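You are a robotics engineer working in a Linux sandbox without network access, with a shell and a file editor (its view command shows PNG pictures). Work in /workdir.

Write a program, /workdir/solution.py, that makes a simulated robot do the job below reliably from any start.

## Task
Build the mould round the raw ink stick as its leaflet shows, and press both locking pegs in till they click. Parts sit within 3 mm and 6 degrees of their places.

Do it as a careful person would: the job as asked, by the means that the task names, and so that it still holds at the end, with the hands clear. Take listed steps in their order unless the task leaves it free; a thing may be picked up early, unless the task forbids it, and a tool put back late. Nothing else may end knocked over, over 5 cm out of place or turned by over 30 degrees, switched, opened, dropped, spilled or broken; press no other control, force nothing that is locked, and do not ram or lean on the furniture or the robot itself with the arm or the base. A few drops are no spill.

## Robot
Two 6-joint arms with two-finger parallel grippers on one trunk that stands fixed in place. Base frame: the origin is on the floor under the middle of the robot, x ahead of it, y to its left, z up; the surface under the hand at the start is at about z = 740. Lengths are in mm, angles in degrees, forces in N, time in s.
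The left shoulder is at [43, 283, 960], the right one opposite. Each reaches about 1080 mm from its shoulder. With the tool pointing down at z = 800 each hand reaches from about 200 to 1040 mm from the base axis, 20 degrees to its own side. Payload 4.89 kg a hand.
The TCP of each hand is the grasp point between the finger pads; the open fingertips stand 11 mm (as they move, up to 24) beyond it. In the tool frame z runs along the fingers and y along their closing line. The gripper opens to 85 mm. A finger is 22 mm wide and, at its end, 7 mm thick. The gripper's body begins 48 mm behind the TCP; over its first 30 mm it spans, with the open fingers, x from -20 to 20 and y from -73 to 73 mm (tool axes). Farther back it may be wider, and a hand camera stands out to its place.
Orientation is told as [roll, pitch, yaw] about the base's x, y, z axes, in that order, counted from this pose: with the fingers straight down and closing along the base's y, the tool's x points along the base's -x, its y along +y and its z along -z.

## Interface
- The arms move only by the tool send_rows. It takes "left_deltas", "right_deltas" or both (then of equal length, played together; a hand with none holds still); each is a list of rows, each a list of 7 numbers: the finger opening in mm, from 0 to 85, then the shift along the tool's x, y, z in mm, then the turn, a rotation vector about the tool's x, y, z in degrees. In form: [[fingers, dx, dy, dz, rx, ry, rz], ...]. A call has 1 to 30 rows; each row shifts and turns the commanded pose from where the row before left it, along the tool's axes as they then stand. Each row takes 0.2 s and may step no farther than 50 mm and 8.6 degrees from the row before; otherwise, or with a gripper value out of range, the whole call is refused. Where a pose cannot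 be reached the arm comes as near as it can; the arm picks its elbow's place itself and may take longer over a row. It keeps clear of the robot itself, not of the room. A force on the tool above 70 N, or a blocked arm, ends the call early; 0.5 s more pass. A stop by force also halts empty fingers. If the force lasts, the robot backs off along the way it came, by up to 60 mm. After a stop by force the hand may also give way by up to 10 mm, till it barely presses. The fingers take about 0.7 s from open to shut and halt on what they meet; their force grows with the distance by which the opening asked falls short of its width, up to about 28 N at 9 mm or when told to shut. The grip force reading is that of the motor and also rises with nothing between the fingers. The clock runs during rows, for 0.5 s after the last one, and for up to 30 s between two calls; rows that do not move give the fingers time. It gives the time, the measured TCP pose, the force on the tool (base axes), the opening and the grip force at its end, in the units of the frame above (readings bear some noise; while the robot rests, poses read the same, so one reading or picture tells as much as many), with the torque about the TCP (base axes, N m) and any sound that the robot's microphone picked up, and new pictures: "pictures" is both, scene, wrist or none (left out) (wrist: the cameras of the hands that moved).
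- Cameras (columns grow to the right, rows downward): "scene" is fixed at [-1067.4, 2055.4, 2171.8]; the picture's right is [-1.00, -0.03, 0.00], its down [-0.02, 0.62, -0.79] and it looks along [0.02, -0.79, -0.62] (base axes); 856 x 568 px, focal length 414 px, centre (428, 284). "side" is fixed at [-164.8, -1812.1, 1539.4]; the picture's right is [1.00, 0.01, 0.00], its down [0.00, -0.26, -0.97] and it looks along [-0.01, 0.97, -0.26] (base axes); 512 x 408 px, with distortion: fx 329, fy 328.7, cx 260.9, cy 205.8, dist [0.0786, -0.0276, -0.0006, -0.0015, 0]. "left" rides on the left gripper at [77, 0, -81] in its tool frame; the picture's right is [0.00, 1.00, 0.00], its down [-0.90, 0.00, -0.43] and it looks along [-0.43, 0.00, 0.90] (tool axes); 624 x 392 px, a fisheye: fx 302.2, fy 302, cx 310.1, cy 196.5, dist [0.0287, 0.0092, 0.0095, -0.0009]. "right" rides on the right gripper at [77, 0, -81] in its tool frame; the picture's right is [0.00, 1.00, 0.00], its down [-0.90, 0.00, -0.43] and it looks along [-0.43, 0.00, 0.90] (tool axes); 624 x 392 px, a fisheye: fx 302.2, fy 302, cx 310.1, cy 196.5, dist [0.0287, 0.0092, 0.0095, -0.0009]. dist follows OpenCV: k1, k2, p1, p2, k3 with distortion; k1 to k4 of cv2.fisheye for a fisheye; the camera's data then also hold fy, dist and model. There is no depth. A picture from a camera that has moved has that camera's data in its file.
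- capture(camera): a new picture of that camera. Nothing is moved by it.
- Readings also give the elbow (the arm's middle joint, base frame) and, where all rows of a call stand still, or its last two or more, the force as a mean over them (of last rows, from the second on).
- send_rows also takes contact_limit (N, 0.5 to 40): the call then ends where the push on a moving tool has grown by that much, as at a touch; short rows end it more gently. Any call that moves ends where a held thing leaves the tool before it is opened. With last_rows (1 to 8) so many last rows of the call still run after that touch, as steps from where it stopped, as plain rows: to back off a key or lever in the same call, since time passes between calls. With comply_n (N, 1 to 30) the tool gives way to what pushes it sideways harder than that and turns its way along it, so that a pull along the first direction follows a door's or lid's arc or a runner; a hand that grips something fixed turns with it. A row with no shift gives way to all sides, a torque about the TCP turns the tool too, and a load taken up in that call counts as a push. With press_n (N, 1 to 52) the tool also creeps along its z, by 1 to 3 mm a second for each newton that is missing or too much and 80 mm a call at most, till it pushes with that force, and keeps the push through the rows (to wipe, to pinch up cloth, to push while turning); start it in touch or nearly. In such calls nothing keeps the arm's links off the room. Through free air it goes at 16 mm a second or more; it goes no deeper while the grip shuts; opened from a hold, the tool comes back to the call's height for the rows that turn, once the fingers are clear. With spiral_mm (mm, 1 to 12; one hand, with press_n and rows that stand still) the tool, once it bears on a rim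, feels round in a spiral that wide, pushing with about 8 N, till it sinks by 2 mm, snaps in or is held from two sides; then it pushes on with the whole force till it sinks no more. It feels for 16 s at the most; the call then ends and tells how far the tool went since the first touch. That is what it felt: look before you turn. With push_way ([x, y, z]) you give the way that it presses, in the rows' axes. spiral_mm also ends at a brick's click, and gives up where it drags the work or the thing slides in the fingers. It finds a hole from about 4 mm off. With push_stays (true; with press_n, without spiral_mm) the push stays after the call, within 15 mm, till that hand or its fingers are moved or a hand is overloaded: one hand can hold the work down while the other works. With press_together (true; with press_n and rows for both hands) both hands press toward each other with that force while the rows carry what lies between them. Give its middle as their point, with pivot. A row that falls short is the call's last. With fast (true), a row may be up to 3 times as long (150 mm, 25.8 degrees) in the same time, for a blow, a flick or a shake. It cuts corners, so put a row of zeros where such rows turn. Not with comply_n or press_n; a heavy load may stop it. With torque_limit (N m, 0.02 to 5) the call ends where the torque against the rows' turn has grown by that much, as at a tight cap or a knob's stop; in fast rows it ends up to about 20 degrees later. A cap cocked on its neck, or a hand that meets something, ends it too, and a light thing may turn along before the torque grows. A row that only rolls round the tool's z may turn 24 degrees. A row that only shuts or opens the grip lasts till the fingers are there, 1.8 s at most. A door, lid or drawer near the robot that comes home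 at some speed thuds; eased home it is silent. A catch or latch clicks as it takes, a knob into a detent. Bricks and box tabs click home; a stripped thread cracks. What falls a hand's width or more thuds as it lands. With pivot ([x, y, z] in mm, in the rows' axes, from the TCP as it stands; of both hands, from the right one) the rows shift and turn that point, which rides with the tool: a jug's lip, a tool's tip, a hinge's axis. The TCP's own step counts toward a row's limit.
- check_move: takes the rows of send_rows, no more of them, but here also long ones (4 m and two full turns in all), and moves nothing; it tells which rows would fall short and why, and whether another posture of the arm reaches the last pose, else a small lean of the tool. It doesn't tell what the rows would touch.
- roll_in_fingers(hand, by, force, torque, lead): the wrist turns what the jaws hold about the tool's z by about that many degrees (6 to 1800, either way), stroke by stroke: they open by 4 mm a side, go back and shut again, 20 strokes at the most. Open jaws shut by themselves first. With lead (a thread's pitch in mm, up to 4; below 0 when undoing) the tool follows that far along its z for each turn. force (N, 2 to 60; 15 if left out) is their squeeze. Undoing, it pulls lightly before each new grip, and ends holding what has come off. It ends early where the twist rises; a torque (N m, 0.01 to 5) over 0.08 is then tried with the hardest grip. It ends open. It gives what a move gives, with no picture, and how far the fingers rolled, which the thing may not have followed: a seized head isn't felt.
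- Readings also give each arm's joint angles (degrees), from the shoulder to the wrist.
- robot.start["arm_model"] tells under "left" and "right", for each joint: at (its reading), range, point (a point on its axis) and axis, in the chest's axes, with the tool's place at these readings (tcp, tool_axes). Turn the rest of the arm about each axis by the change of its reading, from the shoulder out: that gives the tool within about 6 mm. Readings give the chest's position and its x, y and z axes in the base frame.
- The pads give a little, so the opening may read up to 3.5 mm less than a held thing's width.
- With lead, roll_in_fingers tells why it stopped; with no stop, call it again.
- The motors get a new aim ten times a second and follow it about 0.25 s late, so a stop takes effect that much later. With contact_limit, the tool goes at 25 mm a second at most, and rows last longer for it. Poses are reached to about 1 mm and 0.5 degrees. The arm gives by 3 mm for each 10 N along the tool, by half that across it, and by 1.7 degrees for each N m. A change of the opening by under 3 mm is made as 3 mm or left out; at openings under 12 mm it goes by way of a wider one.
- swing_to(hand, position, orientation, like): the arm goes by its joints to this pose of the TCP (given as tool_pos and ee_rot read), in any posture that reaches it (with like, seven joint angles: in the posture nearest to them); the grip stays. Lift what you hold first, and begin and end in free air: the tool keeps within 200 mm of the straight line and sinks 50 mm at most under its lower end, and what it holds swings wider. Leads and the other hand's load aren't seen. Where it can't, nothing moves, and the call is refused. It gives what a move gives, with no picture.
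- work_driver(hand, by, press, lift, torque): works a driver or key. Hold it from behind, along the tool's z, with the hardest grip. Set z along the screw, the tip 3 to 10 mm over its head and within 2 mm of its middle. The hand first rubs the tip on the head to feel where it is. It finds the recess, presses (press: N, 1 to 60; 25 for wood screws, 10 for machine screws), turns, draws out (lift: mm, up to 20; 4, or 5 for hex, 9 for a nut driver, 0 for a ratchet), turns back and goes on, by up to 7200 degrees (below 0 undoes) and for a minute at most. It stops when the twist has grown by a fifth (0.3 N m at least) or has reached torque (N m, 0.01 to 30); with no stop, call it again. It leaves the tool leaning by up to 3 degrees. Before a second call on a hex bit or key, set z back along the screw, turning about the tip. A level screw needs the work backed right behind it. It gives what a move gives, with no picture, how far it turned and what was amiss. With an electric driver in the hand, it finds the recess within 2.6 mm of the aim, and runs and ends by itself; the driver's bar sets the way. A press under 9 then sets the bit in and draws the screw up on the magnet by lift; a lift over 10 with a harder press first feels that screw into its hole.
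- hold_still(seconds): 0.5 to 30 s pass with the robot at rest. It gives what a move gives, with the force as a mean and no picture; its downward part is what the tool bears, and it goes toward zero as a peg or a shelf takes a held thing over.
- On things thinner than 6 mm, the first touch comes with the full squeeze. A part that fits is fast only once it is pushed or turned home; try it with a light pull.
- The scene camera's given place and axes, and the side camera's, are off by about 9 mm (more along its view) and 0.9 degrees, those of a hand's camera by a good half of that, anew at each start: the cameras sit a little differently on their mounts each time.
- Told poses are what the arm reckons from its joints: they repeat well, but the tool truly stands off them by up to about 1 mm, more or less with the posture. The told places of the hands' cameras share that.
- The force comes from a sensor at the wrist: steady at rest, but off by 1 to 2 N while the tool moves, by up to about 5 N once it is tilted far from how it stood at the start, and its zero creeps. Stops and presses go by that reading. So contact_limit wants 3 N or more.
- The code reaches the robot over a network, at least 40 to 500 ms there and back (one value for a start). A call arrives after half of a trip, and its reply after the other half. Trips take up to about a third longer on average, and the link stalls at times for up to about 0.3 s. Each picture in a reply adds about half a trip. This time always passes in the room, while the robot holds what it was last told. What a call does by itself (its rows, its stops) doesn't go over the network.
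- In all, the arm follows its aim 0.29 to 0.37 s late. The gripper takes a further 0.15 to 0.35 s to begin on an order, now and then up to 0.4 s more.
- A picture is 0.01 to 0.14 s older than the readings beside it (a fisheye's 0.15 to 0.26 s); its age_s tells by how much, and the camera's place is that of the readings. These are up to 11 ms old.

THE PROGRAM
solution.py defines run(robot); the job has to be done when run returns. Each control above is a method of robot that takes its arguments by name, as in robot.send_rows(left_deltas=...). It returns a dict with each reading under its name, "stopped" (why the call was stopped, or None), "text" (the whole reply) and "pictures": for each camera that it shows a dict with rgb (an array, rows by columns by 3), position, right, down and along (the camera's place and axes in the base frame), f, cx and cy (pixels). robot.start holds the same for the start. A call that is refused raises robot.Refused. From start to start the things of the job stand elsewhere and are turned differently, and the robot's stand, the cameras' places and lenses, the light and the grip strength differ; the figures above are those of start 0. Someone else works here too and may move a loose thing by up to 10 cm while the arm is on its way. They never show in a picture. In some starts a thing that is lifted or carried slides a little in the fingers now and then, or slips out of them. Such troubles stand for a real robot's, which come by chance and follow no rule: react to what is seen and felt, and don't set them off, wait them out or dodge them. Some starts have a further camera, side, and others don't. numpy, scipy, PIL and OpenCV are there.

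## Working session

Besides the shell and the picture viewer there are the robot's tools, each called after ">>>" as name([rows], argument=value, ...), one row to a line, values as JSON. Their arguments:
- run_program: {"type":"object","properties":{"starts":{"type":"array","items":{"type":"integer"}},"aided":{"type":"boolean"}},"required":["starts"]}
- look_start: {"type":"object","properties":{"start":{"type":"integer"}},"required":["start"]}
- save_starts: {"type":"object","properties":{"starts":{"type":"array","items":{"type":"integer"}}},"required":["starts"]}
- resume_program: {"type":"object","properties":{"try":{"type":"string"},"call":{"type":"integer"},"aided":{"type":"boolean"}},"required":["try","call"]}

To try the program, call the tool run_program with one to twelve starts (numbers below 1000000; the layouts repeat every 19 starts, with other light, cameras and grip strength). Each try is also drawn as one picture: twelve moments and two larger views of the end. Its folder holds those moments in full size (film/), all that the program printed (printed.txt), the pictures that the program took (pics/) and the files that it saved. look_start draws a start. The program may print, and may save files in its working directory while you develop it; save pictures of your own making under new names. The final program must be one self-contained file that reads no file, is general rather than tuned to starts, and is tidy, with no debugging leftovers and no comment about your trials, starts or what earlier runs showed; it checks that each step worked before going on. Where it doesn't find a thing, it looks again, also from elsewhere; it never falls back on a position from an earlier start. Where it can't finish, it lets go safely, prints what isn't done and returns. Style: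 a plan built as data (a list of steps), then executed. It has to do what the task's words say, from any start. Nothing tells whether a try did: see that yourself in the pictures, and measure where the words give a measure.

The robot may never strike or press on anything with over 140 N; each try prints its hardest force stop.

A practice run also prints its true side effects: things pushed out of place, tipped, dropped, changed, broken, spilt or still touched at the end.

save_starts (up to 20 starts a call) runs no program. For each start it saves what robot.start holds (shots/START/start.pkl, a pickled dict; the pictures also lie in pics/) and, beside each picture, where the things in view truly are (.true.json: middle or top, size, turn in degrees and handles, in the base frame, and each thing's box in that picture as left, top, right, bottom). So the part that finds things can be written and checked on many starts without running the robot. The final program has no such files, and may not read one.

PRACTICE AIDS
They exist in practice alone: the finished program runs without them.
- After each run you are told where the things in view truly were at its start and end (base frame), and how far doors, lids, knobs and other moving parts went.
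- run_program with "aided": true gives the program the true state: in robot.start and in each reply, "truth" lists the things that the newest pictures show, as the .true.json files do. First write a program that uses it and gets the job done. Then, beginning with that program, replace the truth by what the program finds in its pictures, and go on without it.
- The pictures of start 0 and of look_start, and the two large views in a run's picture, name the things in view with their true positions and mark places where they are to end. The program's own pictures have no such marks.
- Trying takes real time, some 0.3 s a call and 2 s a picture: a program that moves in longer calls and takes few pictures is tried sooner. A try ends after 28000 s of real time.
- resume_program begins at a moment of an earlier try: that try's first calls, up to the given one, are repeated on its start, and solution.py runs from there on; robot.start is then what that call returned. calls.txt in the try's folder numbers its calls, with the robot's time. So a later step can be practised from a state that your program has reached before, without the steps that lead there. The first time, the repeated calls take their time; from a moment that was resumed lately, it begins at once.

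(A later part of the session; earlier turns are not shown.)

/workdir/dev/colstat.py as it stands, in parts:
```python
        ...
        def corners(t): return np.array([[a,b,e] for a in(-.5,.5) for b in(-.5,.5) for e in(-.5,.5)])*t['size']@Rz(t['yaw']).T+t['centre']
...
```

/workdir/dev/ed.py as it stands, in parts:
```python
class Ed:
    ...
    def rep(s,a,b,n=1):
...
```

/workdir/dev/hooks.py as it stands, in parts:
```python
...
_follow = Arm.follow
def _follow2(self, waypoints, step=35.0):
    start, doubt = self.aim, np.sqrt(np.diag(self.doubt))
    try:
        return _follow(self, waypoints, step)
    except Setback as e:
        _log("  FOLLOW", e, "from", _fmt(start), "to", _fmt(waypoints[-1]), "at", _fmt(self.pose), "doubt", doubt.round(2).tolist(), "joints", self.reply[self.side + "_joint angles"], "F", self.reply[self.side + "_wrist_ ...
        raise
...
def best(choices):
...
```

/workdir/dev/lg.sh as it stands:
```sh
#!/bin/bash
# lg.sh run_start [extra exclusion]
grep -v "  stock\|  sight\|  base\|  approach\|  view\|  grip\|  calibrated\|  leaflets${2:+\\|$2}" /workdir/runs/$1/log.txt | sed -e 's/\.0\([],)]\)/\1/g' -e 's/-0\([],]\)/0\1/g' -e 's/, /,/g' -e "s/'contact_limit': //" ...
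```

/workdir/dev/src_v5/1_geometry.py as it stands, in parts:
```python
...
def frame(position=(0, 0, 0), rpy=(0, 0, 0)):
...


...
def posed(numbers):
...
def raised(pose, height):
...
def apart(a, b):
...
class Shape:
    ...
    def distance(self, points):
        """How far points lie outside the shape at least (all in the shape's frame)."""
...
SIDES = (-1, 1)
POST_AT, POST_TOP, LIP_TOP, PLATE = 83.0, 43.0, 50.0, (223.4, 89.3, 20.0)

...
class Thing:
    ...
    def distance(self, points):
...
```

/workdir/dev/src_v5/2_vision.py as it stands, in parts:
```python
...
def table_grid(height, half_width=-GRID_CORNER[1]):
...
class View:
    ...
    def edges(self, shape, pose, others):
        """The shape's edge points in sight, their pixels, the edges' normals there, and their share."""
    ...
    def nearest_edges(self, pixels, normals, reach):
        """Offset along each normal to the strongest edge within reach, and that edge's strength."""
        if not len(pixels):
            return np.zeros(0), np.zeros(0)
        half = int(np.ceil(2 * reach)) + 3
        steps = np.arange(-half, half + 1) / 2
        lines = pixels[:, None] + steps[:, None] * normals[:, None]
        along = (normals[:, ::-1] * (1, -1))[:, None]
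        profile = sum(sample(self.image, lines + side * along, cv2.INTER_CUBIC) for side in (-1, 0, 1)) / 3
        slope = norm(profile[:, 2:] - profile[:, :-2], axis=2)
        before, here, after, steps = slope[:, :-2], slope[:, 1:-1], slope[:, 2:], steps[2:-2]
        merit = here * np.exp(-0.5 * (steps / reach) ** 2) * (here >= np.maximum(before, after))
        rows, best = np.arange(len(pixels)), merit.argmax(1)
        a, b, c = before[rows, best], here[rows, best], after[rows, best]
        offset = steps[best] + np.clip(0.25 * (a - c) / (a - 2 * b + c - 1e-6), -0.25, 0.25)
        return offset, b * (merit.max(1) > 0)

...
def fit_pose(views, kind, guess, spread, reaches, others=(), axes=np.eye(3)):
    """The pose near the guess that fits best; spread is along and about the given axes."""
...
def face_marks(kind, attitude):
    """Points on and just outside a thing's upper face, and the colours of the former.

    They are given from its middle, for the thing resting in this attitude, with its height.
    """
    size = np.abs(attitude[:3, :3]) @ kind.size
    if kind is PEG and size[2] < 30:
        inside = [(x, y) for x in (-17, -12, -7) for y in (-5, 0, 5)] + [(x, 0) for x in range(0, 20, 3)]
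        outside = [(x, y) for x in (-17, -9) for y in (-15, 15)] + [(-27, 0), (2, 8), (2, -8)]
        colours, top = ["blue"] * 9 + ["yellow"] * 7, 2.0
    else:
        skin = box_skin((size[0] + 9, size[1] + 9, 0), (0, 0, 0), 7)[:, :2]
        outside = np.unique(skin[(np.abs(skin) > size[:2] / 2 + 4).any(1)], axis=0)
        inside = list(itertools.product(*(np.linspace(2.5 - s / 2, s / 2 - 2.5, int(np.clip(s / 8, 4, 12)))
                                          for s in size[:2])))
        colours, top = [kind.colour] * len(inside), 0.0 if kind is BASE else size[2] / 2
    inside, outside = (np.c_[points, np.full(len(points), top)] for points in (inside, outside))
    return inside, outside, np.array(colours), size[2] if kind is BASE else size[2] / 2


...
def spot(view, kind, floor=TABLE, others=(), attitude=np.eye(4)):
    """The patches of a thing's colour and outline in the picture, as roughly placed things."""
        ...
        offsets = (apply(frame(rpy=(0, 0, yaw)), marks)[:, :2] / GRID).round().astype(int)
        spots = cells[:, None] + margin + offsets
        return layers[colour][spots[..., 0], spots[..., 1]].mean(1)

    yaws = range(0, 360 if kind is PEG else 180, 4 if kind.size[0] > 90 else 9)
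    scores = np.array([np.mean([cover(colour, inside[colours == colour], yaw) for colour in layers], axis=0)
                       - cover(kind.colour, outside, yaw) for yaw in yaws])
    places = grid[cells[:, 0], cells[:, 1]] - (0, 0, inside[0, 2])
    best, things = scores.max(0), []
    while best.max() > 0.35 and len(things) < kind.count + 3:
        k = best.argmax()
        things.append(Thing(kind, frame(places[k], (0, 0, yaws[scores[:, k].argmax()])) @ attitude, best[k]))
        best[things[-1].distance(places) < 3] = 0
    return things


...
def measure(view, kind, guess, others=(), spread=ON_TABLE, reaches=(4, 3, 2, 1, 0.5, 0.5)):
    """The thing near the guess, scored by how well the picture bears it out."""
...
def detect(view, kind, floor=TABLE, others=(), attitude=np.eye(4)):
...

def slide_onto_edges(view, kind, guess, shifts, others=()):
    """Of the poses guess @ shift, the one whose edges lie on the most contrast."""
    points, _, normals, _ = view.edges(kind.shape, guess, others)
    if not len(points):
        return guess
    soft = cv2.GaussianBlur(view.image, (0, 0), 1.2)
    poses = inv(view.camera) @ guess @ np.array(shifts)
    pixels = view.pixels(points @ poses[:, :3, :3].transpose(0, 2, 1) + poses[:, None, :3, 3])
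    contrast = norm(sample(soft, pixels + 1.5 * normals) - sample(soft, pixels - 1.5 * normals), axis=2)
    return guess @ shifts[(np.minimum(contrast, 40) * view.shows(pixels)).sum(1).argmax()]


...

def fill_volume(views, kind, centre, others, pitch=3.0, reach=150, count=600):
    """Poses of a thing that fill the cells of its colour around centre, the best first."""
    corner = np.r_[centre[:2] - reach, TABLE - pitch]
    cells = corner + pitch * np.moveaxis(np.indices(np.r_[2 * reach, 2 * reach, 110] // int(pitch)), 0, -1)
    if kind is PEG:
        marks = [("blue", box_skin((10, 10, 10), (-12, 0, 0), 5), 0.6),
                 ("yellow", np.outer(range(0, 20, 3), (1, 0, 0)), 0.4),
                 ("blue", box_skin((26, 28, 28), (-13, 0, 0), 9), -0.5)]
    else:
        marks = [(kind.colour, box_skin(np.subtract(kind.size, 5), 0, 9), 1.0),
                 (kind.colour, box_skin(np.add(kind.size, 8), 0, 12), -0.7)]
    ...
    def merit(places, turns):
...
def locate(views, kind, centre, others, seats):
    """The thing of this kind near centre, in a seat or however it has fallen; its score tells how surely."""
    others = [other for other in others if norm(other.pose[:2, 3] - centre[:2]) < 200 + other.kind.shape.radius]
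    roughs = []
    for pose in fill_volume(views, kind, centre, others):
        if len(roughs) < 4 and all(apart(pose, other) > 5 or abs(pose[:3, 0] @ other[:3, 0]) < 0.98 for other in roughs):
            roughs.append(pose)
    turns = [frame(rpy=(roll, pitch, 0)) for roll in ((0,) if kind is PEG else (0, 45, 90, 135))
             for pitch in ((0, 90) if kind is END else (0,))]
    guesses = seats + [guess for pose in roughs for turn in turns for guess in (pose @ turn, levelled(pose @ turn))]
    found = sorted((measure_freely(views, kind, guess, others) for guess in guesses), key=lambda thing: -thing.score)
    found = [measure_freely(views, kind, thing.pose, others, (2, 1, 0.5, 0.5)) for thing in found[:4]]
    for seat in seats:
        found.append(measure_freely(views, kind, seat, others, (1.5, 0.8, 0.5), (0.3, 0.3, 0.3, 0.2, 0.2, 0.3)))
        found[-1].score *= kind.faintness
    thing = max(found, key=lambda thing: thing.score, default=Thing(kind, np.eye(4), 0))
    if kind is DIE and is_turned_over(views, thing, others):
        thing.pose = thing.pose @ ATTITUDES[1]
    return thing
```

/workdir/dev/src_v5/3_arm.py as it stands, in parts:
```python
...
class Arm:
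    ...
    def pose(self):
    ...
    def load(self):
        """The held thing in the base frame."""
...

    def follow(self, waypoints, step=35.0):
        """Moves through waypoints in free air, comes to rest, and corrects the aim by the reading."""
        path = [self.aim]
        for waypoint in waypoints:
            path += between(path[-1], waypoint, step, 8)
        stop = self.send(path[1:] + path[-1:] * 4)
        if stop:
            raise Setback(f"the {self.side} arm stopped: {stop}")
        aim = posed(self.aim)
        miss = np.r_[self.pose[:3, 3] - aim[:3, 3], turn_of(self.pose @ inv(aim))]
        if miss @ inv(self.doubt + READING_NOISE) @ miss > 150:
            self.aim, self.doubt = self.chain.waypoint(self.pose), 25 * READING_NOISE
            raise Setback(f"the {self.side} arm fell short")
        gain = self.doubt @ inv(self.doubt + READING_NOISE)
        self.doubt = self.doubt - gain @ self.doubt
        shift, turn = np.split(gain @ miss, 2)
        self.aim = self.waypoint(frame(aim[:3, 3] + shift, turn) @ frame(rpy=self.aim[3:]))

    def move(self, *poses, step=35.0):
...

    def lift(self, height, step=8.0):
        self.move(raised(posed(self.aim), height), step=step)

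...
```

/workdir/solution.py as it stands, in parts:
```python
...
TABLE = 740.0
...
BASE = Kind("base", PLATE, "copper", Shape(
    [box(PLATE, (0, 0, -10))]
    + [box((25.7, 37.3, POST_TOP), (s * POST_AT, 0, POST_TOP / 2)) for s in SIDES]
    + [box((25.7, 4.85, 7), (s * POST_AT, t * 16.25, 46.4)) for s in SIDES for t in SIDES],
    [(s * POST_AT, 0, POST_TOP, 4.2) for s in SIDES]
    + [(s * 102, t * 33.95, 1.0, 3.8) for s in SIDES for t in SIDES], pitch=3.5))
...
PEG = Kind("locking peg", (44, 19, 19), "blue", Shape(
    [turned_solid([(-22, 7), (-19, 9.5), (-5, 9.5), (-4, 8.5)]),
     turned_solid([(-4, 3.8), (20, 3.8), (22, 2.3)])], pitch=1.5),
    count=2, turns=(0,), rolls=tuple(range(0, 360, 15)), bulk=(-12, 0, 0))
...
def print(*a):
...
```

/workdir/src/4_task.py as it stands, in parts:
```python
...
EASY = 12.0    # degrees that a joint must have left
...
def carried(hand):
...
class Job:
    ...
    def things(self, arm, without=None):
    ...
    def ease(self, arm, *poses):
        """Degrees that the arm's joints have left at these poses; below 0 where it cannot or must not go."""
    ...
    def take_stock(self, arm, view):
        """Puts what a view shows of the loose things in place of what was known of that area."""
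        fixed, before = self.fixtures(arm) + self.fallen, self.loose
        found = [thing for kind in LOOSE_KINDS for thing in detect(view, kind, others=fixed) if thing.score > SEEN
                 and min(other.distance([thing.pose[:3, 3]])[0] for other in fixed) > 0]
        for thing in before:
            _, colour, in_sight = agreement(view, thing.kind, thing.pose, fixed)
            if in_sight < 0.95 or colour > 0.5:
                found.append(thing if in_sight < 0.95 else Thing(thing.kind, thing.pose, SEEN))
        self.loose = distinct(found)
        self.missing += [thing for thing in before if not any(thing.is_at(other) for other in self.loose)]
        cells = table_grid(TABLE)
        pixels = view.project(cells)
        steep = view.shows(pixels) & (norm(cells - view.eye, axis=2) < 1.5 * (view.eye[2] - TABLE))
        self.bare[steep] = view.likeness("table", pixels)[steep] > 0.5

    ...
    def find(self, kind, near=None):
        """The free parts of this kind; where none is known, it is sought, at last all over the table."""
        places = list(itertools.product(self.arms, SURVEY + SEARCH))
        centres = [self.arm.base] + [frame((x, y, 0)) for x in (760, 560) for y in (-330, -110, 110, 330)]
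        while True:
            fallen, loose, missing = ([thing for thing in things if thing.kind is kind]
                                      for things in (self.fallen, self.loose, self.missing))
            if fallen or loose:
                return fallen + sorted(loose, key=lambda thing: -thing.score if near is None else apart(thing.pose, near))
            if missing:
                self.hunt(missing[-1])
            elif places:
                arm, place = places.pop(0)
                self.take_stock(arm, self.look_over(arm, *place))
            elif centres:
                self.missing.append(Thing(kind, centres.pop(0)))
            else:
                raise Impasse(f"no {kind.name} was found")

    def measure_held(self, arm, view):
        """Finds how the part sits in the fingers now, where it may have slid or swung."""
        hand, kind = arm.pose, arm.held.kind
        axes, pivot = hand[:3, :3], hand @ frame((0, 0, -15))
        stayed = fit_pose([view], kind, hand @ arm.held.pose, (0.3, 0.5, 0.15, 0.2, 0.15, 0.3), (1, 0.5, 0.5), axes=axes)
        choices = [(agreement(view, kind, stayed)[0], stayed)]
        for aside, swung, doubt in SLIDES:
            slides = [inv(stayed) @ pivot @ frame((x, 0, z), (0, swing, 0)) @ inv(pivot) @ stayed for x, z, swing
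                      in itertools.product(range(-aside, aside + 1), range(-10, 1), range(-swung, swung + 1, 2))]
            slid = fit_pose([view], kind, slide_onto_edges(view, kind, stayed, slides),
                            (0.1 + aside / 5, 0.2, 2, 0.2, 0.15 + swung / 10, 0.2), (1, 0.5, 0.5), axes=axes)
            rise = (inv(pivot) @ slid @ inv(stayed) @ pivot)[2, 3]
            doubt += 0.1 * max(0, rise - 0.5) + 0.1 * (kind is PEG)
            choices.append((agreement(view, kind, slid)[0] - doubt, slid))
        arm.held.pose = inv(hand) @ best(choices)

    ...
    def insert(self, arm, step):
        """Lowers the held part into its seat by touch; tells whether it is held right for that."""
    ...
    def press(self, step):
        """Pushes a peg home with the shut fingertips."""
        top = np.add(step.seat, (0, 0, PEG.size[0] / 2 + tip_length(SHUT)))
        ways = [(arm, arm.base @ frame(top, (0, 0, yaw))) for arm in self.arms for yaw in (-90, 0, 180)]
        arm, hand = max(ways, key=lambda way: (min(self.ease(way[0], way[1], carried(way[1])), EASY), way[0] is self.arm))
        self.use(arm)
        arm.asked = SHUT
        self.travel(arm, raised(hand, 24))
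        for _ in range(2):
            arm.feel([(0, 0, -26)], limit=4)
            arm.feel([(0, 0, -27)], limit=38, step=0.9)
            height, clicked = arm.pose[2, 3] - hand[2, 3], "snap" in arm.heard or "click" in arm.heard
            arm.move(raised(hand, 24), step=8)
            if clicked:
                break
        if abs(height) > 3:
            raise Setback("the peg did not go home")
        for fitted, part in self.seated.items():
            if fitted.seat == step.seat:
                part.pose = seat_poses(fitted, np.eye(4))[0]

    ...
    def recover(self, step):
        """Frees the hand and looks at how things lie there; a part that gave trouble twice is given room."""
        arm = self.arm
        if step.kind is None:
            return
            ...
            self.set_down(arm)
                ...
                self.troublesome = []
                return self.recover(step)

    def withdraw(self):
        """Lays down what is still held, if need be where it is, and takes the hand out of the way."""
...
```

```bash
cd /workdir && python3 - <<'E'
import sys; sys.path.insert(0,'dev')
from ed import Ed
with Ed('src/4_task.py') as rep:
    rep('''                return self.recover(step)
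''','''                self.recover(step)
                break
''')
    rep('''            if fallen or loose:
                return fallen + sorted(loose, key=lambda thing: -thing.score if near is None else apart(thing.pose, near))
''','''            if fallen or loose:
                loose.sort(key=lambda thing: -thing.score if near is None else apart(thing.pose, near))
                return fallen + loose
''')
    rep('''        stayed = fit_pose([view], kind, hand @ arm.held.pose, (0.3, 0.5, 0.15, 0.2, 0.15, 0.3), (1, 0.5, 0.5), axes=axes)
''','''        stayed = fit_pose([view], kind, arm.load.pose, (0.3, 0.5, 0.15, 0.2, 0.15, 0.3), (1, 0.5, 0.5), axes=axes)
''')
    rep('''        arm, hand = max(ways, key=lambda way: (min(self.ease(way[0], way[1], carried(way[1])), EASY), way[0] is self.arm))
''','''        arm, hand = best((min(self.ease(arm, hand, carried(hand)), EASY) + 0.1 * (arm is self.arm), (arm, hand))
                         for arm, hand in ways)
''')
with Ed('src/2_vision.py') as rep:
    rep('''        if len(roughs) < 4 and all(apart(pose, other) > 5 or abs(pose[:3, 0] @ other[:3, 0]) < 0.98 for other in roughs):
''','''        if len(roughs) < 4 and all(apart(pose, kept) > 5 or abs(pose[:3, 0] @ kept[:3, 0]) < 0.98 for kept in roughs):
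''')
    # local names that shadow the helper best()
    rep('''        rows, best = np.arange(len(pixels)), merit.argmax(1)
        a, b, c = before[rows, best], here[rows, best], after[rows, best]
        offset = steps[best] +''','''        rows, peak = np.arange(len(pixels)), merit.argmax(1)
        a, b, c = before[rows, peak], here[rows, peak], after[rows, peak]
        offset = steps[peak] +''')
    rep('''    best, things = scores.max(0), []
    while best.max() > 0.35 and len(things) < kind.count + 3:
        k = best.argmax()
        things.append(Thing(kind, frame(places[k], (0, 0, yaws[scores[:, k].argmax()])) @ attitude, best[k]))
        best[things[-1].distance(places) < 3] = 0
''','''    merits, things = scores.max(0), []
    while merits.max() > 0.35 and len(things) < kind.count + 3:
        k = merits.argmax()
        things.append(Thing(kind, frame(places[k], (0, 0, yaws[scores[:, k].argmax()])) @ attitude, merits[k]))
        merits[things[-1].distance(places) < 3] = 0
''')
E
awk 'length>120{print FILENAME": "FNR": "length}' src/*.py
grep -n "attitude" src/2_vision.py src/4_task.py | head -30; grep -n "floor" src/2_vision.py src/4_task.py | head -20; ./build.sh 0.2 6
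```

```text
src/2_vision.py:181:def face_marks(kind, attitude):
src/2_vision.py:184:    They are given from its middle, for the thing resting in this attitude, with its height.
src/2_vision.py:186:    size = np.abs(attitude[:3, :3]) @ kind.size
src/2_vision.py:236:def spot(view, kind, floor=TABLE, others=(), attitude=np.eye(4)):
src/2_vision.py:238:    inside, outside, colours, height = face_marks(kind, attitude)
src/2_vision.py:264:        things.append(Thing(kind, frame(places[k], (0, 0, yaws[scores[:, k].argmax()])) @ attitude, merits[k]))
src/2_vision.py:300:def detect(view, kind, floor=TABLE, others=(), attitude=np.eye(4)):
src/2_vision.py:301:    return [measure(view, kind, rough.pose, others) for rough in spot(view, kind, floor, others, attitude)]
src/2_vision.py:428:    """The thing near the guess, in any attitude, scored by how well all the views bear it out."""
src/2_vision.py:236:def spot(view, kind, floor=TABLE, others=(), attitude=np.eye(4)):
src/2_vision.py:239:    grid = table_grid(floor + height + inside[0, 2])
src/2_vision.py:300:def detect(view, kind, floor=TABLE, others=(), attitude=np.eye(4)):
src/2_vision.py:301:    return [measure(view, kind, rough.pose, others) for rough in spot(view, kind, floor, others, attitude)]
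src/4_task.py:144:        pace, floor = (25, TABLE + 18) if arm.held else (40, TABLE + 80)
src/4_task.py:150:                while clearance(low_things, apply(posed(point), skin), floor=floor + extra) < 18:
src/4_task.py:483:                        and clearance(self.things(arm), apply(hand, skin), floor=0) > 8
1811 solution.py
```

```bash
cd /workdir && python3 - <<'E'
import sys; sys.path.insert(0,'dev')
from ed import Ed
with Ed('src/2_vision.py') as rep:
    rep('''def face_marks(kind, attitude):
    """Points on and just outside a thing's upper face, and the colours of the former.

    They are given from its middle, for the thing resting in this attitude, with its height.
    """
    size = np.abs(attitude[:3, :3]) @ kind.size
    if kind is PEG and size[2] < 30:
''','''def face_marks(kind):
    """Points on and just outside a thing's upper face (in its frame), and the colours of the former."""
    size = np.array(kind.size, float)
    if kind is PEG:
''')
    rep('''    return inside, outside, np.array(colours), size[2] if kind is BASE else size[2] / 2
''','''    return inside, outside, np.array(colours)
''')
    rep('''def spot(view, kind, floor=TABLE, others=(), attitude=np.eye(4)):
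    """The patches of a thing's colour and outline in the picture, as roughly placed things."""
    inside, outside, colours, height = face_marks(kind, attitude)
    grid = table_grid(floor + height + inside[0, 2])
''','''def spot(view, kind, others=()):
    """The patches of a thing's colour and outline in the picture, as things that lie roughly there."""
    inside, outside, colours = face_marks(kind)
    grid = table_grid(TABLE - kind.shape.corners[:, 2].min() + inside[0, 2])
''')
    rep('''yaws[scores[:, k].argmax()])) @ attitude, merits[k]))''','''yaws[scores[:, k].argmax()])), merits[k]))''')
    rep('''def detect(view, kind, floor=TABLE, others=(), attitude=np.eye(4)):
    return [measure(view, kind, rough.pose, others) for rough in spot(view, kind, floor, others, attitude)]
''','''def detect(view, kind, others):
    return [measure(view, kind, rough.pose, others) for rough in spot(view, kind, others)]
''')
with Ed('src/4_task.py') as rep:
    rep("detect(view, kind, others=fixed)","detect(view, kind, fixed)")
E
./build.sh final
cat > dev/unused.py <<'E'
import ast, collections, sys
src=open('/workdir/solution.py').read(); tree=ast.parse(src)
uses=collections.Counter()
for n in ast.walk(tree):
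    if isinstance(n,ast.Name) and isinstance(n.ctx,ast.Load): uses[n.id]+=1
    if isinstance(n,ast.Attribute) and isinstance(n.ctx,ast.Load): uses[n.attr]+=1
    if isinstance(n,ast.Constant) and isinstance(n.value,str): uses[n.value]+=1
for n in ast.walk(tree):
    if isinstance(n,(ast.FunctionDef,ast.ClassDef)) and not uses[n.name] and not n.name.startswith('__'): print('unused def',n.name)
    if isinstance(n,ast.Name) and isinstance(n.ctx,ast.Store) and not uses[n.id] and n.id!='_': print('unused name',n.id,n.lineno)
    if isinstance(n,ast.Attribute) and isinstance(n.ctx,ast.Store) and not uses[n.attr]: print('unused attr',n.attr)
    if isinstance(n,(ast.Import,ast.ImportFrom)):
        for a in n.names:
            if not uses[a.asname or a.name]: print('unused import',a.name)
calls=collections.defaultdict(list)
for n in ast.walk(tree):
    if isinstance(n,ast.Call):
        calls[n.func.id if isinstance(n.func,ast.Name) else getattr(n.func,'attr',None)].append(n)
for f in ast.walk(tree):
    if isinstance(f,ast.FunctionDef):
        loads={n.id for n in ast.walk(f) if isinstance(n,ast.Name) and isinstance(n.ctx,ast.Load)}
        for a in f.args.args:
            if a.arg not in loads and a.arg not in('self','_'): print('unused arg',f.name,a.arg)
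        for n in ast.walk(f):
            if isinstance(n,ast.Name) and isinstance(n.ctx,ast.Store) and n.id not in loads and n.id!='_': print('unused local',f.name,n.id)
        args=[a.arg for a in f.args.args if a.arg!='self']
        for i,a in list(enumerate(args))[len(args)-len(f.args.defaults):]:
            if calls[f.name] and not any(len(c.args)>i or any(k.arg==a for k in c.keywords) or any(isinstance(x,ast.Starred) for x in c.args) for c in calls[f.name]): print('default never overridden',f.name,a)
            elif calls[f.name] and all(len(c.args)>i or any(k.arg==a for k in c.keywords) for c in calls[f.name]): print('default never used',f.name,a)
E
python3 dev/unused.py; python3 -c "
import solution as s
for k in (s.BASE,)+s.LOOSE_KINDS: print(k.name, k.shape.corners[:,2].min(), k.size[2])"; rm -rf __pycache__
```

```text
1658 solution.py
unused def run
unused name LIP_TOP 197
default never overridden slide_onto_edges others
default never overridden fill_volume pitch
default never overridden fill_volume reach
default never overridden fill_volume count
default never used follow step
default never overridden lift step
base -20.0 20.0
peg holder -16.0 32
carved die -6.0 12
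end block -14.0 28
side cheek -14.0 28
ink stick -6.0 12
pressing block -9.0 18
yoke -6.0 12
locking peg -9.5 19
```

```bash
cd /workdir && python3 - <<'E'
import sys; sys.path.insert(0,'dev')
from ed import Ed
with Ed('src/1_geometry.py') as rep:
    rep("POST_AT, POST_TOP, LIP_TOP, PLATE = 83.0, 43.0, 50.0, (223.4, 89.3, 20.0)","POST_AT, POST_TOP, PLATE = 83.0, 43.0, (223.4, 89.3, 20.0)")
with Ed('src/2_vision.py') as rep:
    rep("def slide_onto_edges(view, kind, guess, shifts, others=()):","def slide_onto_edges(view, kind, guess, shifts):")
    rep("    points, _, normals, _ = view.edges(kind.shape, guess, others)","    points, _, normals, _ = view.edges(kind.shape, guess, ())")
    rep('''def fill_volume(views, kind, centre, others, pitch=3.0, reach=150, count=600):
    """Poses of a thing that fill the cells of its colour around centre, the best first."""
''','''def fill_volume(views, kind, centre, others):
    """Poses of a thing that fill the cells of its colour around centre, the best first."""
    pitch, reach, count = 3.0, 150, 600
''')
with Ed('src/3_arm.py') as rep:
    rep("def follow(self, waypoints, step=35.0):","def follow(self, waypoints, step):")
    rep('''    def lift(self, height, step=8.0):
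        self.move(raised(posed(self.aim), height), step=step)''','''    def lift(self, height):
        self.move(raised(posed(self.aim), height), step=8)''')
E
sed -i 's/def _follow2(self, waypoints, step=35.0)/def _follow2(self, waypoints, step)/' dev/hooks.py
./build.sh final; python3 dev/unused.py; ./build.sh 0.2 6
```

```text
1659 solution.py
unused def run
1809 solution.py
```

>>> run_program(starts=[416,401,402,404,405,406])

```text
start 416: the program ran to its end; ended at 1719 s after 524 calls; force stops 0; side effects: mould die is still touched; picture: runs/026_start416/film.png
truly, at the start (base frame, mm): carved die middle [932.0, 219.0, 746.0], turned -167.0 degrees; end block middle [662.0, 82.0, 754.0], turned 43.0 degrees; side cheek middle [870.0, -121.0, 754.0], turned 94.0 degrees; end block middle [593.0, 102.0, 754.0], turned 146.0 degrees; side cheek middle [820.0, -344.0, 754.0], turned 176.0 degrees; raw ink stick middle [674.0, 166.0, 746.0], turned 92.0 degrees; red pressing block middle [799.0, 141.0, 749.0], turned -121.0 degrees; mould yoke middle [645.0, -32.0, 746.0], turned -134.0 degrees; blue locking peg middle [856.0, -27.0, 749.0], turned -11.0 degrees; blue locking peg middle [812.0, -204.0, 749.0], turned -152.0 degrees; peg holder middle [667.0, -248.0, 756.0], turned -90.0 degrees; brass brush cap middle [720.0, 435.0, 761.0], turned -90.0 degrees; pocket brush middle [639.0, 485.0, 752.0], turned 0.0 degrees; brush rest middle [640.0, 500.0, 746.0], turned -90.0 degrees
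truly, at the end (base frame, mm): carved die middle [51.0, 110.0, 146.0], turned 162.0 degrees; end block middle [662.0, 82.0, 754.0], turned 43.0 degrees; side cheek middle [870.0, -122.0, 754.0], turned 94.0 degrees; end block middle [593.0, 102.0, 754.0], turned 146.0 degrees; side cheek middle [820.0, -344.0, 754.0], turned 176.0 degrees; raw ink stick middle [674.0, 166.0, 746.0], turned 92.0 degrees; red pressing block middle [799.0, 141.0, 749.0], turned -121.0 degrees; mould yoke middle [645.0, -32.0, 746.0], turned -134.0 degrees; blue locking peg middle [845.0, -102.0, 767.0], turned 22.0 degrees; blue locking peg middle [812.0, -204.0, 749.0], turned -152.0 degrees; pocket brush middle [639.0, 485.0, 752.0], turned 0.0 degrees; brush rest middle [640.0, 500.0, 746.0], turned -90.0 degrees; blue-bound cane middle [625.0, -755.0, 755.0], turned -179.0 degrees; brass brush cap middle [720.0, 435.0, 761.0], turned -90.0 degrees; white mixing dish middle [720.0, 512.0, 749.0], turned -90.0 degrees; white-bound cane middle [671.0, -755.0, 755.0], turned -179.0 degrees
lay the carved die between the pins: test drop of the carved die
lay the carved die between the pins: the fingers cannot get round the carved die
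lay the carved die between the pins: the fingers cannot get round the carved die
lay the carved die between the pins: test drop of the locking peg
lay the carved die between the pins: test drop of the carved die
lay the carved die between the pins: no carved die was found
lay the carved die between the pins: no carved die was found
lay the carved die between the pins: no carved die was found
Not done: lay the carved die between the pins; set the first end block; set the second end block; set the first side cheek; set the second side cheek; put in the ink stick; put in the pressing block; lay the yoke on the posts; stick the first peg in; press the first peg home; stick the second peg in; press the second peg home; check the finished mould

start 401: the program ran to its end; ended at 1165 s after 387 calls; force stops 0; side effects: none; picture: runs/026_start401/film.png
truly, at the start (base frame, mm): carved die middle [597.0, 198.0, 746.0], turned -158.0 degrees; end block middle [716.0, 195.0, 754.0], turned -169.0 degrees; side cheek middle [749.0, -159.0, 754.0], turned 93.0 degrees; end block middle [644.0, 349.0, 754.0], turned 43.0 degrees; side cheek middle [657.0, -256.0, 754.0], turned 49.0 degrees; raw ink stick middle [516.0, 287.0, 746.0], turned 48.0 degrees; red pressing block middle [784.0, 370.0, 749.0], turned 12.0 degrees; mould yoke middle [554.0, 70.0, 746.0], turned -157.0 degrees; blue locking peg middle [638.0, 290.0, 749.0], turned -173.0 degrees; blue locking peg middle [678.0, -117.0, 749.0], turned -63.0 degrees; brass brush cap middle [620.0, 535.0, 761.0], turned -90.0 degrees; cork stopper middle [697.0, 537.0, 751.0], turned -90.0 degrees; teal water pot middle [697.0, 615.0, 761.0], turned -90.0 degrees; white mixing dish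 middle [620.0, 612.0, 749.0], turned -90.0 degrees; peg holder middle [567.0, -148.0, 756.0], turned -90.0 degrees; pocket brush middle [539.0, 585.0, 752.0], turned 0.0 degrees
truly, at the end (base frame, mm): carved die middle [697.0, 50.0, 766.0], turned 90.0 degrees; end block middle [697.0, -2.0, 774.0], turned 0.0 degrees; side cheek middle [677.0, 50.0, 774.0], turned 90.0 degrees; end block middle [697.0, 103.0, 774.0], turned 180.0 degrees; side cheek middle [718.0, 50.0, 774.0], turned 90.0 degrees; raw ink stick middle [697.0, 50.0, 778.0], turned -92.0 degrees; red pressing block middle [698.0, 50.0, 793.0], turned -90.0 degrees; mould yoke middle [697.0, 50.0, 809.0], turned -90.0 degrees; blue locking peg middle [697.0, -33.0, 811.0], turned 179.0 degrees; blue locking peg middle [697.0, 133.0, 811.0], turned -126.0 degrees; pocket brush middle [539.0, 585.0, 752.0], turned 0.0 degrees; brush rest middle [540.0, 600.0, 746.0], turned -90.0 degrees; blue-bound cane middle [525.0, -655.0, 755.0], turned -179.0 degrees; white-bound cane middle [571.0, -655.0, 755.0], turned -179.0 degrees; cane rest middle [592.0, -655.0, 746.0], turned -90.0 degrees; white mixing dish middle [620.0, 612.0, 749.0], turned -90.0 degrees
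lay the carved die between the pins: test drop of the carved die
put in the ink stick: the ink stick does not lie as it did
put in the pressing block: test drop of the pressing block
stick the second peg in: test drop of the locking peg

start 402: the program ran to its end; ended at 1434 s after 469 calls; force stops 0; side effects: none; picture: runs/026_start402/film.png
truly, at the start (base frame, mm): carved die middle [679.0, 339.0, 746.0], turned 40.0 degrees; end block middle [530.0, 227.0, 754.0], turned 111.0 degrees; side cheek middle [740.0, -293.0, 754.0], turned -49.0 degrees; end block middle [476.0, 5.0, 754.0], turned -178.0 degrees; side cheek middle [725.0, -179.0, 754.0], turned -29.0 degrees; raw ink stick middle [529.0, 165.0, 746.0], turned 13.0 degrees; red pressing block middle [734.0, 187.0, 749.0], turned -89.0 degrees; mould yoke middle [600.0, 121.0, 746.0], turned 89.0 degrees; blue locking peg middle [542.0, -57.0, 749.0], turned 179.0 degrees; blue locking peg middle [510.0, -298.0, 749.0], turned -163.0 degrees; peg holder middle [567.0, -198.0, 756.0], turned -90.0 degrees; brass brush cap middle [620.0, 485.0, 761.0], turned -90.0 degrees; cork stopper middle [697.0, 487.0, 751.0], turned -90.0 degrees; mould leaflet middle [906.0, -17.0, 873.0], turned -91.0 degrees
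truly, at the end (base frame, mm): carved die middle [697.0, 0.0, 766.0], turned -90.0 degrees; end block middle [697.0, 53.0, 774.0], turned -90.0 degrees; side cheek middle [677.0, 0.0, 774.0], turned -90.0 degrees; end block middle [697.0, -53.0, 774.0], turned 90.0 degrees; side cheek middle [718.0, 1.0, 774.0], turned -90.0 degrees; raw ink stick middle [697.0, 0.0, 778.0], turned -90.0 degrees; red pressing block middle [698.0, 0.0, 793.0], turned -90.0 degrees; mould yoke middle [697.0, 0.0, 809.0], turned 90.0 degrees; blue locking peg middle [697.0, 83.0, 811.0], turned 160.0 degrees; blue locking peg middle [697.0, -83.0, 811.0], turned 169.0 degrees; pocket brush middle [539.0, 535.0, 752.0], turned 0.0 degrees; brush rest middle [540.0, 550.0, 746.0], turned -90.0 degrees; brass brush cap middle [620.0, 485.0, 761.0], turned -90.0 degrees; blue-bound cane middle [525.0, -705.0, 755.0], turned -179.0 degrees; white mixing dish middle [620.0, 562.0, 749.0], turned -90.0 degrees; white-bound cane middle [571.0, -705.0, 755.0], turned -179.0 degrees
set the first end block: test drop of the end block
set the second end block: test drop of the end block
set the second end block: test drop of the end block
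set the second end block: test drop of the end block
set the first side cheek: the side cheek slipped from the fingers
set the second side cheek: test drop of the side cheek
set the second side cheek: the side cheek does not lie as it did
lay the yoke on the posts: test drop of the yoke
stick the first peg in: the locking peg slipped from the fingers

start 404: the program ran to its end; ended at 1157 s after 405 calls; force stops 0; side effects: none; picture: runs/026_start404/film.png
truly, at the start (base frame, mm): carved die middle [571.0, 216.0, 746.0], turned 38.0 degrees; end block middle [818.0, -34.0, 754.0], turned -35.0 degrees; side cheek middle [740.0, -147.0, 754.0], turned 2.0 degrees; end block middle [545.0, 80.0, 754.0], turned -139.0 degrees; side cheek middle [814.0, -262.0, 754.0], turned 174.0 degrees; raw ink stick middle [733.0, 292.0, 746.0], turned -67.0 degrees; red pressing block middle [799.0, 237.0, 749.0], turned -89.0 degrees; mould yoke middle [624.0, -2.0, 746.0], turned -99.0 degrees; blue locking peg middle [662.0, 210.0, 749.0], turned 97.0 degrees; blue locking peg middle [712.0, -260.0, 749.0], turned -56.0 degrees; peg holder middle [617.0, -198.0, 756.0], turned -90.0 degrees; brass brush cap middle [670.0, 485.0, 761.0], turned -90.0 degrees; mould leaflet middle [953.0, 0.0, 873.0], turned -90.0 degrees
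truly, at the end (base frame, mm): carved die middle [747.0, 0.0, 766.0], turned 90.0 degrees; end block middle [747.0, 53.0, 774.0], turned -90.0 degrees; side cheek middle [768.0, 0.0, 774.0], turned -90.0 degrees; end block middle [747.0, -53.0, 774.0], turned -180.0 degrees; side cheek middle [726.0, 0.0, 774.0], turned 90.0 degrees; raw ink stick middle [745.0, 0.0, 778.0], turned -90.0 degrees; red pressing block middle [748.0, 0.0, 793.0], turned 90.0 degrees; mould yoke middle [747.0, 0.0, 809.0], turned -90.0 degrees; blue locking peg middle [747.0, -83.0, 811.0], turned 148.0 degrees; blue locking peg middle [747.0, 83.0, 811.0], turned -101.0 degrees; pocket brush middle [589.0, 535.0, 752.0], turned 0.0 degrees; brush rest middle [590.0, 550.0, 746.0], turned -90.0 degrees; blue-bound cane middle [575.0, -705.0, 755.0], turned -179.0 degrees; brass brush cap middle [670.0, 485.0, 761.0], turned -90.0 degrees; white mixing dish middle [670.0, 562.0, 749.0], turned -90.0 degrees; white-bound cane middle [621.0, -705.0, 755.0], turned -179.0 degrees
lay the carved die between the pins: the carved die slipped from the fingers
set the first side cheek: test drop of the side cheek
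put in the pressing block: the pressing block slipped from the fingers
stick the first peg in: test drop of the locking peg
stick the first peg in: the locking peg slipped from the fingers

start 405: the program ran to its end; ended at 1293 s after 421 calls; force stops 0; side effects: none; picture: runs/026_start405/film.png
truly, at the start (base frame, mm): carved die middle [665.0, 303.0, 746.0], turned 136.0 degrees; end block middle [769.0, 338.0, 754.0], turned 35.0 degrees; side cheek middle [725.0, -139.0, 754.0], turned -91.0 degrees; end block middle [853.0, 312.0, 754.0], turned -55.0 degrees; side cheek middle [722.0, 9.0, 754.0], turned -85.0 degrees; raw ink stick middle [737.0, 235.0, 746.0], turned 7.0 degrees; red pressing block middle [844.0, 226.0, 749.0], turned 131.0 degrees; mould yoke middle [647.0, 31.0, 746.0], turned -97.0 degrees; blue locking peg middle [782.0, -159.0, 749.0], turned -94.0 degrees; blue locking peg middle [804.0, -222.0, 749.0], turned 89.0 degrees; peg holder middle [667.0, -148.0, 756.0], turned -90.0 degrees; brass brush cap middle [720.0, 535.0, 761.0], turned -90.0 degrees; pocket brush middle [639.0, 585.0, 752.0], turned 0.0 degrees; cork stopper middle [797.0, 537.0, 751.0], turned -90.0 degrees; brush rest middle [640.0, 600.0, 746.0], turned -90.0 degrees
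truly, at the end (base frame, mm): carved die middle [797.0, 50.0, 766.0], turned -90.0 degrees; end block middle [797.0, 103.0, 774.0], turned -179.0 degrees; side cheek middle [776.0, 50.0, 774.0], turned -90.0 degrees; end block middle [797.0, -3.0, 774.0], turned 90.0 degrees; side cheek middle [818.0, 50.0, 774.0], turned -90.0 degrees; raw ink stick middle [798.0, 51.0, 778.0], turned -90.0 degrees; red pressing block middle [798.0, 50.0, 793.0], turned 90.0 degrees; mould yoke middle [797.0, 50.0, 809.0], turned -90.0 degrees; blue locking peg middle [797.0, -33.0, 811.0], turned -169.0 degrees; blue locking peg middle [797.0, 133.0, 811.0], turned -178.0 degrees; pocket brush middle [639.0, 585.0, 752.0], turned 0.0 degrees; blue-bound cane middle [625.0, -655.0, 755.0], turned -179.0 degrees; brush rest middle [640.0, 600.0, 746.0], turned -90.0 degrees; white-bound cane middle [671.0, -655.0, 755.0], turned -179.0 degrees; brass brush cap middle [720.0, 535.0, 761.0], turned -90.0 degrees; cane rest middle [692.0, -655.0, 746.0], turned -90.0 degrees
lay the carved die between the pins: test drop of the carved die
set the first side cheek: test drop of the side cheek
put in the ink stick: the ink stick slipped from the fingers
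put in the ink stick: the ink stick slipped from the fingers
lay the yoke on the posts: the yoke slipped from the fingers
lay the yoke on the posts: test drop of the yoke

start 406: the program ran to its end; ended at 887 s after 313 calls; force stops 0; side effects: none; picture: runs/026_start406/film.png
truly, at the start (base frame, mm): carved die middle [579.0, 207.0, 746.0], turned -81.0 degrees; end block middle [534.0, 28.0, 754.0], turned -113.0 degrees; side cheek middle [672.0, -254.0, 754.0], turned -31.0 degrees; end block middle [480.0, 59.0, 754.0], turned -108.0 degrees; side cheek middle [511.0, -240.0, 754.0], turned 91.0 degrees; raw ink stick middle [663.0, 176.0, 746.0], turned 71.0 degrees; red pressing block middle [774.0, 208.0, 749.0], turned -75.0 degrees; mould yoke middle [599.0, -101.0, 746.0], turned -102.0 degrees; blue locking peg middle [724.0, 64.0, 749.0], turned 61.0 degrees; blue locking peg middle [512.0, -350.0, 749.0], turned 121.0 degrees; peg holder middle [567.0, -298.0, 756.0], turned -90.0 degrees; mould leaflet middle [873.0, -115.0, 873.0], turned -90.0 degrees; brass brush cap middle [620.0, 385.0, 761.0], turned -90.0 degrees; cork stopper middle [697.0, 387.0, 751.0], turned -90.0 degrees; teal water pot middle [697.0, 465.0, 761.0], turned -90.0 degrees; pocket brush middle [539.0, 435.0, 752.0], turned 0.0 degrees
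truly, at the end (base frame, mm): carved die middle [697.0, -100.0, 766.0], turned -90.0 degrees; end block middle [697.0, -47.0, 774.0], turned -180.0 degrees; side cheek middle [676.0, -100.0, 774.0], turned 90.0 degrees; end block middle [697.0, -153.0, 774.0], turned -180.0 degrees; side cheek middle [718.0, -100.0, 774.0], turned 90.0 degrees; red pressing block middle [697.0, -99.0, 793.0], turned -90.0 degrees; mould yoke middle [697.0, -100.0, 809.0], turned 90.0 degrees; blue locking peg middle [697.0, -17.0, 811.0], turned 146.0 degrees; blue locking peg middle [697.0, -183.0, 811.0], turned -178.0 degrees; pocket brush middle [539.0, 435.0, 752.0], turned 0.0 degrees; brush rest middle [540.0, 450.0, 746.0], turned -90.0 degrees; white mixing dish middle [620.0, 462.0, 749.0], turned -90.0 degrees; brass brush cap middle [620.0, 385.0, 761.0], turned -90.0 degrees; peg holder middle [567.0, -298.0, 756.0], turned -90.0 degrees; paint block middle [662.0, 630.0, 753.0], turned -90.0 degrees; blue-bound cane middle [525.0, -805.0, 755.0], turned -179.0 degrees
set the second end block: test drop of the end block
set the second side cheek: test drop of the side cheek
```

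```bash
cd /workdir && dev/lg.sh 026_start416 "  hyp" | cut -c1-220 | head -60
```

```text
> fit [lay the carved die between the pins]
> take [left,carved die:0.93@[932.3,218.6,746.1,0,0,12.5],grasp(w24.0 m0 c0 [0,0,20.8,0,0,0])]
  measure take carved die:1.00@[932.1,218.9,746.1,0,0,12.4] from [932.3,218.6,746.1,0,0,12.5]
  send t=166.6 {7} -> None [] at [932.3,218.7,767.6,0.1,-0.2,12.3] aimz 766.9 F [0.7,-0.9,-0.7] open 33.1
  held carved die:1.00@[-0.2,0,-21.5,0,-0.1,0]
  taken carved die:1.00@[-0.2,0,-21.5,0,-0.1,0]
> line_up [left,lay the carved die between the pins,[0,0]]
  SABOTAGE at [819.2,-6.4,885.7,-2.3,8.3,77.3] 0.84
!! lay the carved die between the pins: test drop of the carved die
> recover [lay the carved die between the pins]
> hunt [carved die:1.00@[819.3,-9.8,864.5,-2.3,8.2,77.3]]
  located carved die:0.97@[874.5,28.9,746.3,179.7,0.1,97.7] in [21,22,23,24,25] (8s) TRUE []
> note [carved die:0.97@[874.5,28.9,746.3,179.7,0.1,97.7]]
> re [[21,22,23,24,25]]
> fit [lay the carved die between the pins]
!! lay the carved die between the pins: the fingers cannot get round the carved die
> recover [lay the carved die between the pins]
> hunt [carved die:0.97@[874.5,28.9,746.3,179.7,0.1,97.7]]
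  located carved die:0.94@[874.1,28.8,746.5,-179.8,-0.1,-82.4] in [26,27,28] (3s) TRUE []
> note [carved die:0.94@[874.1,28.8,746.5,-179.8,-0.1,-82.4]]
> re [[26,27,28]]
> fit [lay the carved die between the pins]
!! lay the carved die between the pins: the fingers cannot get round the carved die
> recover [lay the carved die between the pins]
> hunt [carved die:0.94@[874.1,28.8,746.5,-179.8,-0.1,-82.4]]
  located carved die:0.91@[874.2,28.9,746.2,179.8,0.1,97.6] in [29,30,31] (4s) TRUE []
> note [carved die:0.91@[874.2,28.9,746.2,179.8,0.1,97.6]]
> re [[29,30,31]]
> clear_round [carved die:0.91@[874.2,28.9,746.2,179.8,0.1,97.6]]
> take [right,locking peg:0.75@[870.2,-34.4,749.4,0,0,-109.2],grasp(w19.0 m1 c11 [-8,0,17.5,0,0,0])]
  measure take locking peg:0.82@[869.7,-35.1,749.5,0,0,-108.7] from [870.2,-34.4,749.4,0,0,-109.2]
  send t=291.9 {7} -> None [] at [872.7,-27.2,766.7,0.2,-0.2,-109] aimz 767.0 F [0.1,-0.7,0.5] open 23.9
  held locking peg:1.00@[8.4,-0.1,-17.3,0,0,0]
  taken locking peg:1.00@[8.4,-0.1,-17.3,0,0,0]
> set_down [right]
  send t=305.8 {} -> None ['heard: thud'] at [835,-40,885.3,6.4,-4.4,-87.3] aimz 885.1 F [-0.9,-0.1,0] open 25.3
  SABOTAGE at [835,-39.9,885.2,6.4,-4.4,-87.3] 0.2
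!! lay the carved die between the pins: test drop of the locking peg
> recover [lay the carved die between the pins]
> hunt [locking peg:1.00@[837.2,-49.5,868.7,6.4,-4.4,-87.3]]
  located locking peg:0.81@[845.4,-102.5,766.7,91.2,1.5,113.5] in [34,35,36,37,38] (4s) TRUE []
> note [locking peg:0.81@[845.4,-102.5,766.7,91.2,1.5,113.5]]
> re [[34,35,36,37,38]]
> clear_round [carved die:0.91@[874.2,28.9,746.2,179.8,0.1,97.6]]
> drag [carved die:0.91@[874.2,28.9,746.2,179.8,0.1,97.6]]
  send t=367.6 {4} -> stopped in row 30 (left hand): the force on the tool changed by as muc [] at [874.3,29.3,775.9,-0.1,0,-0.1] aimz 775.9 F [1.2,-1.1,0.2] open 0.0
  send t=372.4 {20} -> None [] at [856.9,59.2,775.7,-0.3,-0.2,-0.1] aimz 773.4 F [3.1,-3.1,4.1] open 0.0
> recover [lay the carved die between the pins]
> hunt [carved die:0.91@[874.2,28.9,746.2,179.8,0.1,97.6]]
  located carved die:0.97@[857,59.4,746.4,179.6,-0.1,-82.4] in [39,40,41] (3s) TRUE []
> note [carved die:0.97@[857,59.4,746.4,179.6,-0.1,-82.4]]
> re [[39,40,41]]
> fit [lay the carved die between the pins]
> take [left,carved die:0.97@[857,59.4,746.4,179.6,-0.1,-82.4],grasp(w24.0 m2 c27 [-34,0,-23,180,25,0])]
  measure take carved die:1.00@[856.8,59.3,746.4,179.6,-0.1,-82.3] from [857,59.4,746.4,179.6,-0.1,-82.4]
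  send t=409.3 {7} -> None [] at [852.1,92.9,769.4,-0.7,-25.2,-82.1] aimz 769.3 F [0.8,-1.2,-1.1] open 32.9
  held carved die:1.00@[21.3,0.3,-35.2,-180,25,0.2]
  taken carved die:1.00@[21.3,0.3,-35.2,-180,25,0.2]
> line_up [left,lay the carved die between the pins,[0,0]]
> set_down [left]
```

View /workdir/runs/026_start416/film.png

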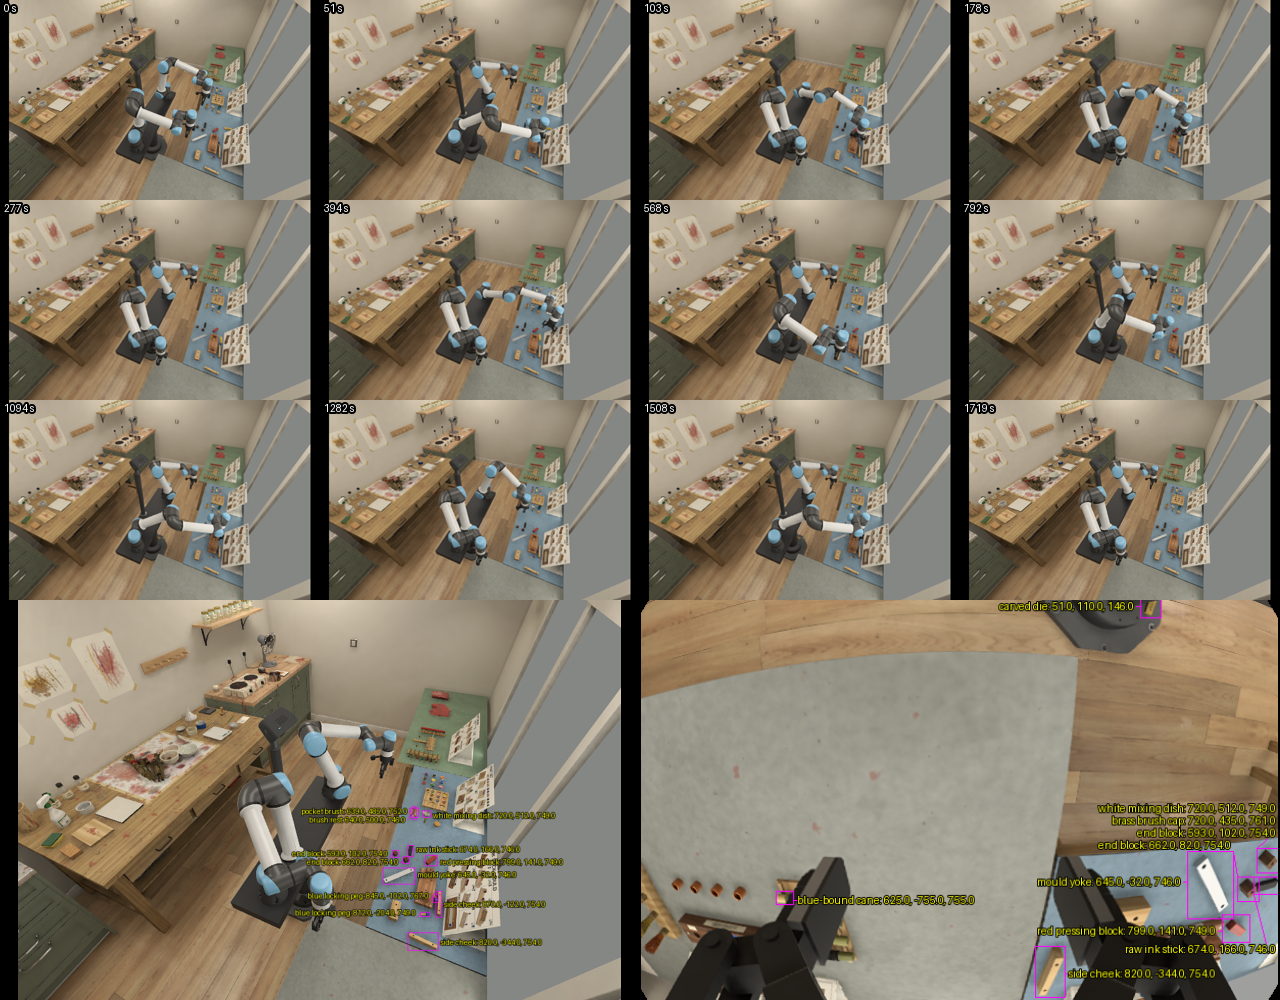

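```bash
cd /workdir && dev/lg.sh 026_start416 "  hyp" | cut -c1-220 | sed -n 60,85p
```

```text
> set_down [left]
  held carved die:1.00@[21.3,0.1,-35.3,-180,25.1,0.1]
  send t=432.3 {5} -> None [] at [600.1,6.2,814,-0.1,65.2,-90.3] aimz 812.3 F [1.4,-1.1,1.4] open 23.9
> note [carved die:1.00@[600,30,780,0,90,90]]
> take [left,carved die:1.00@[600,30,780,0,90,90],grasp(w24.0 m1 c20 [-44.8,0,20.8,0,45,180])]
  measure take carved die:0.99@[600.9,29.4,780.2,164.8,90,-104] from [600,30,780,0,90,90]
  send t=448.9 {7} -> None [] at [600.4,50.6,825.6,-0.2,-44.9,-88.7] aimz 824.9 F [1,-1.2,-0.1] open 32.4
  held carved die:1.00@[-17,0.1,-47.1,0,45,179.9]
  taken carved die:1.00@[-17,0.1,-47.1,0,45,179.9]
> line_up [left,lay the carved die between the pins,[0,0]]
> set_down [left]
  send t=462.4 {} -> None ['heard: thud'] at [600.6,49.9,884.6,-9.7,-33.1,-88.7] aimz 884.8 F [0.4,-0.4,0.1] open 30.4
  SABOTAGE at [600.6,49.9,884.6,-9.7,-33.1,-88.7] 0
!! lay the carved die between the pins: test drop of the carved die
> recover [lay the carved die between the pins]
> hunt [carved die:1.00@[593,38.6,836.4,35.3,76,120.4]]
  located carved die:0.02@[797.1,-51.1,768.3,179.5,-2.2,93.1] in [47,48,49,50,51] (1s) TRUE []
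> fit [lay the carved die between the pins]
> hunt [carved die:1.00@[797.1,-50.2,760.1,-0.1,0,89.9]]
  located carved die:0.00@[797,-50,765.4,0,0,89.9] in [64,65,66,67,68] (3s) TRUE []
> re [[64,65,66,67,68]]
> hunt [carved die:1.00@[760,-330,0,0,0,0]]
  located carved die:0.01@[797.1,-50,765.6,0,0,89.8] in [69,70,71,72,73] (1s) TRUE []
> hunt [carved die:1.00@[760,-110,0,0,0,0]]
  located carved die:0.00@[797.4,-49.9,765.9,0,0,89.9] in [74,75,76,77,78] (2s) TRUE []
> re [[74,75,76,77,78]]
```

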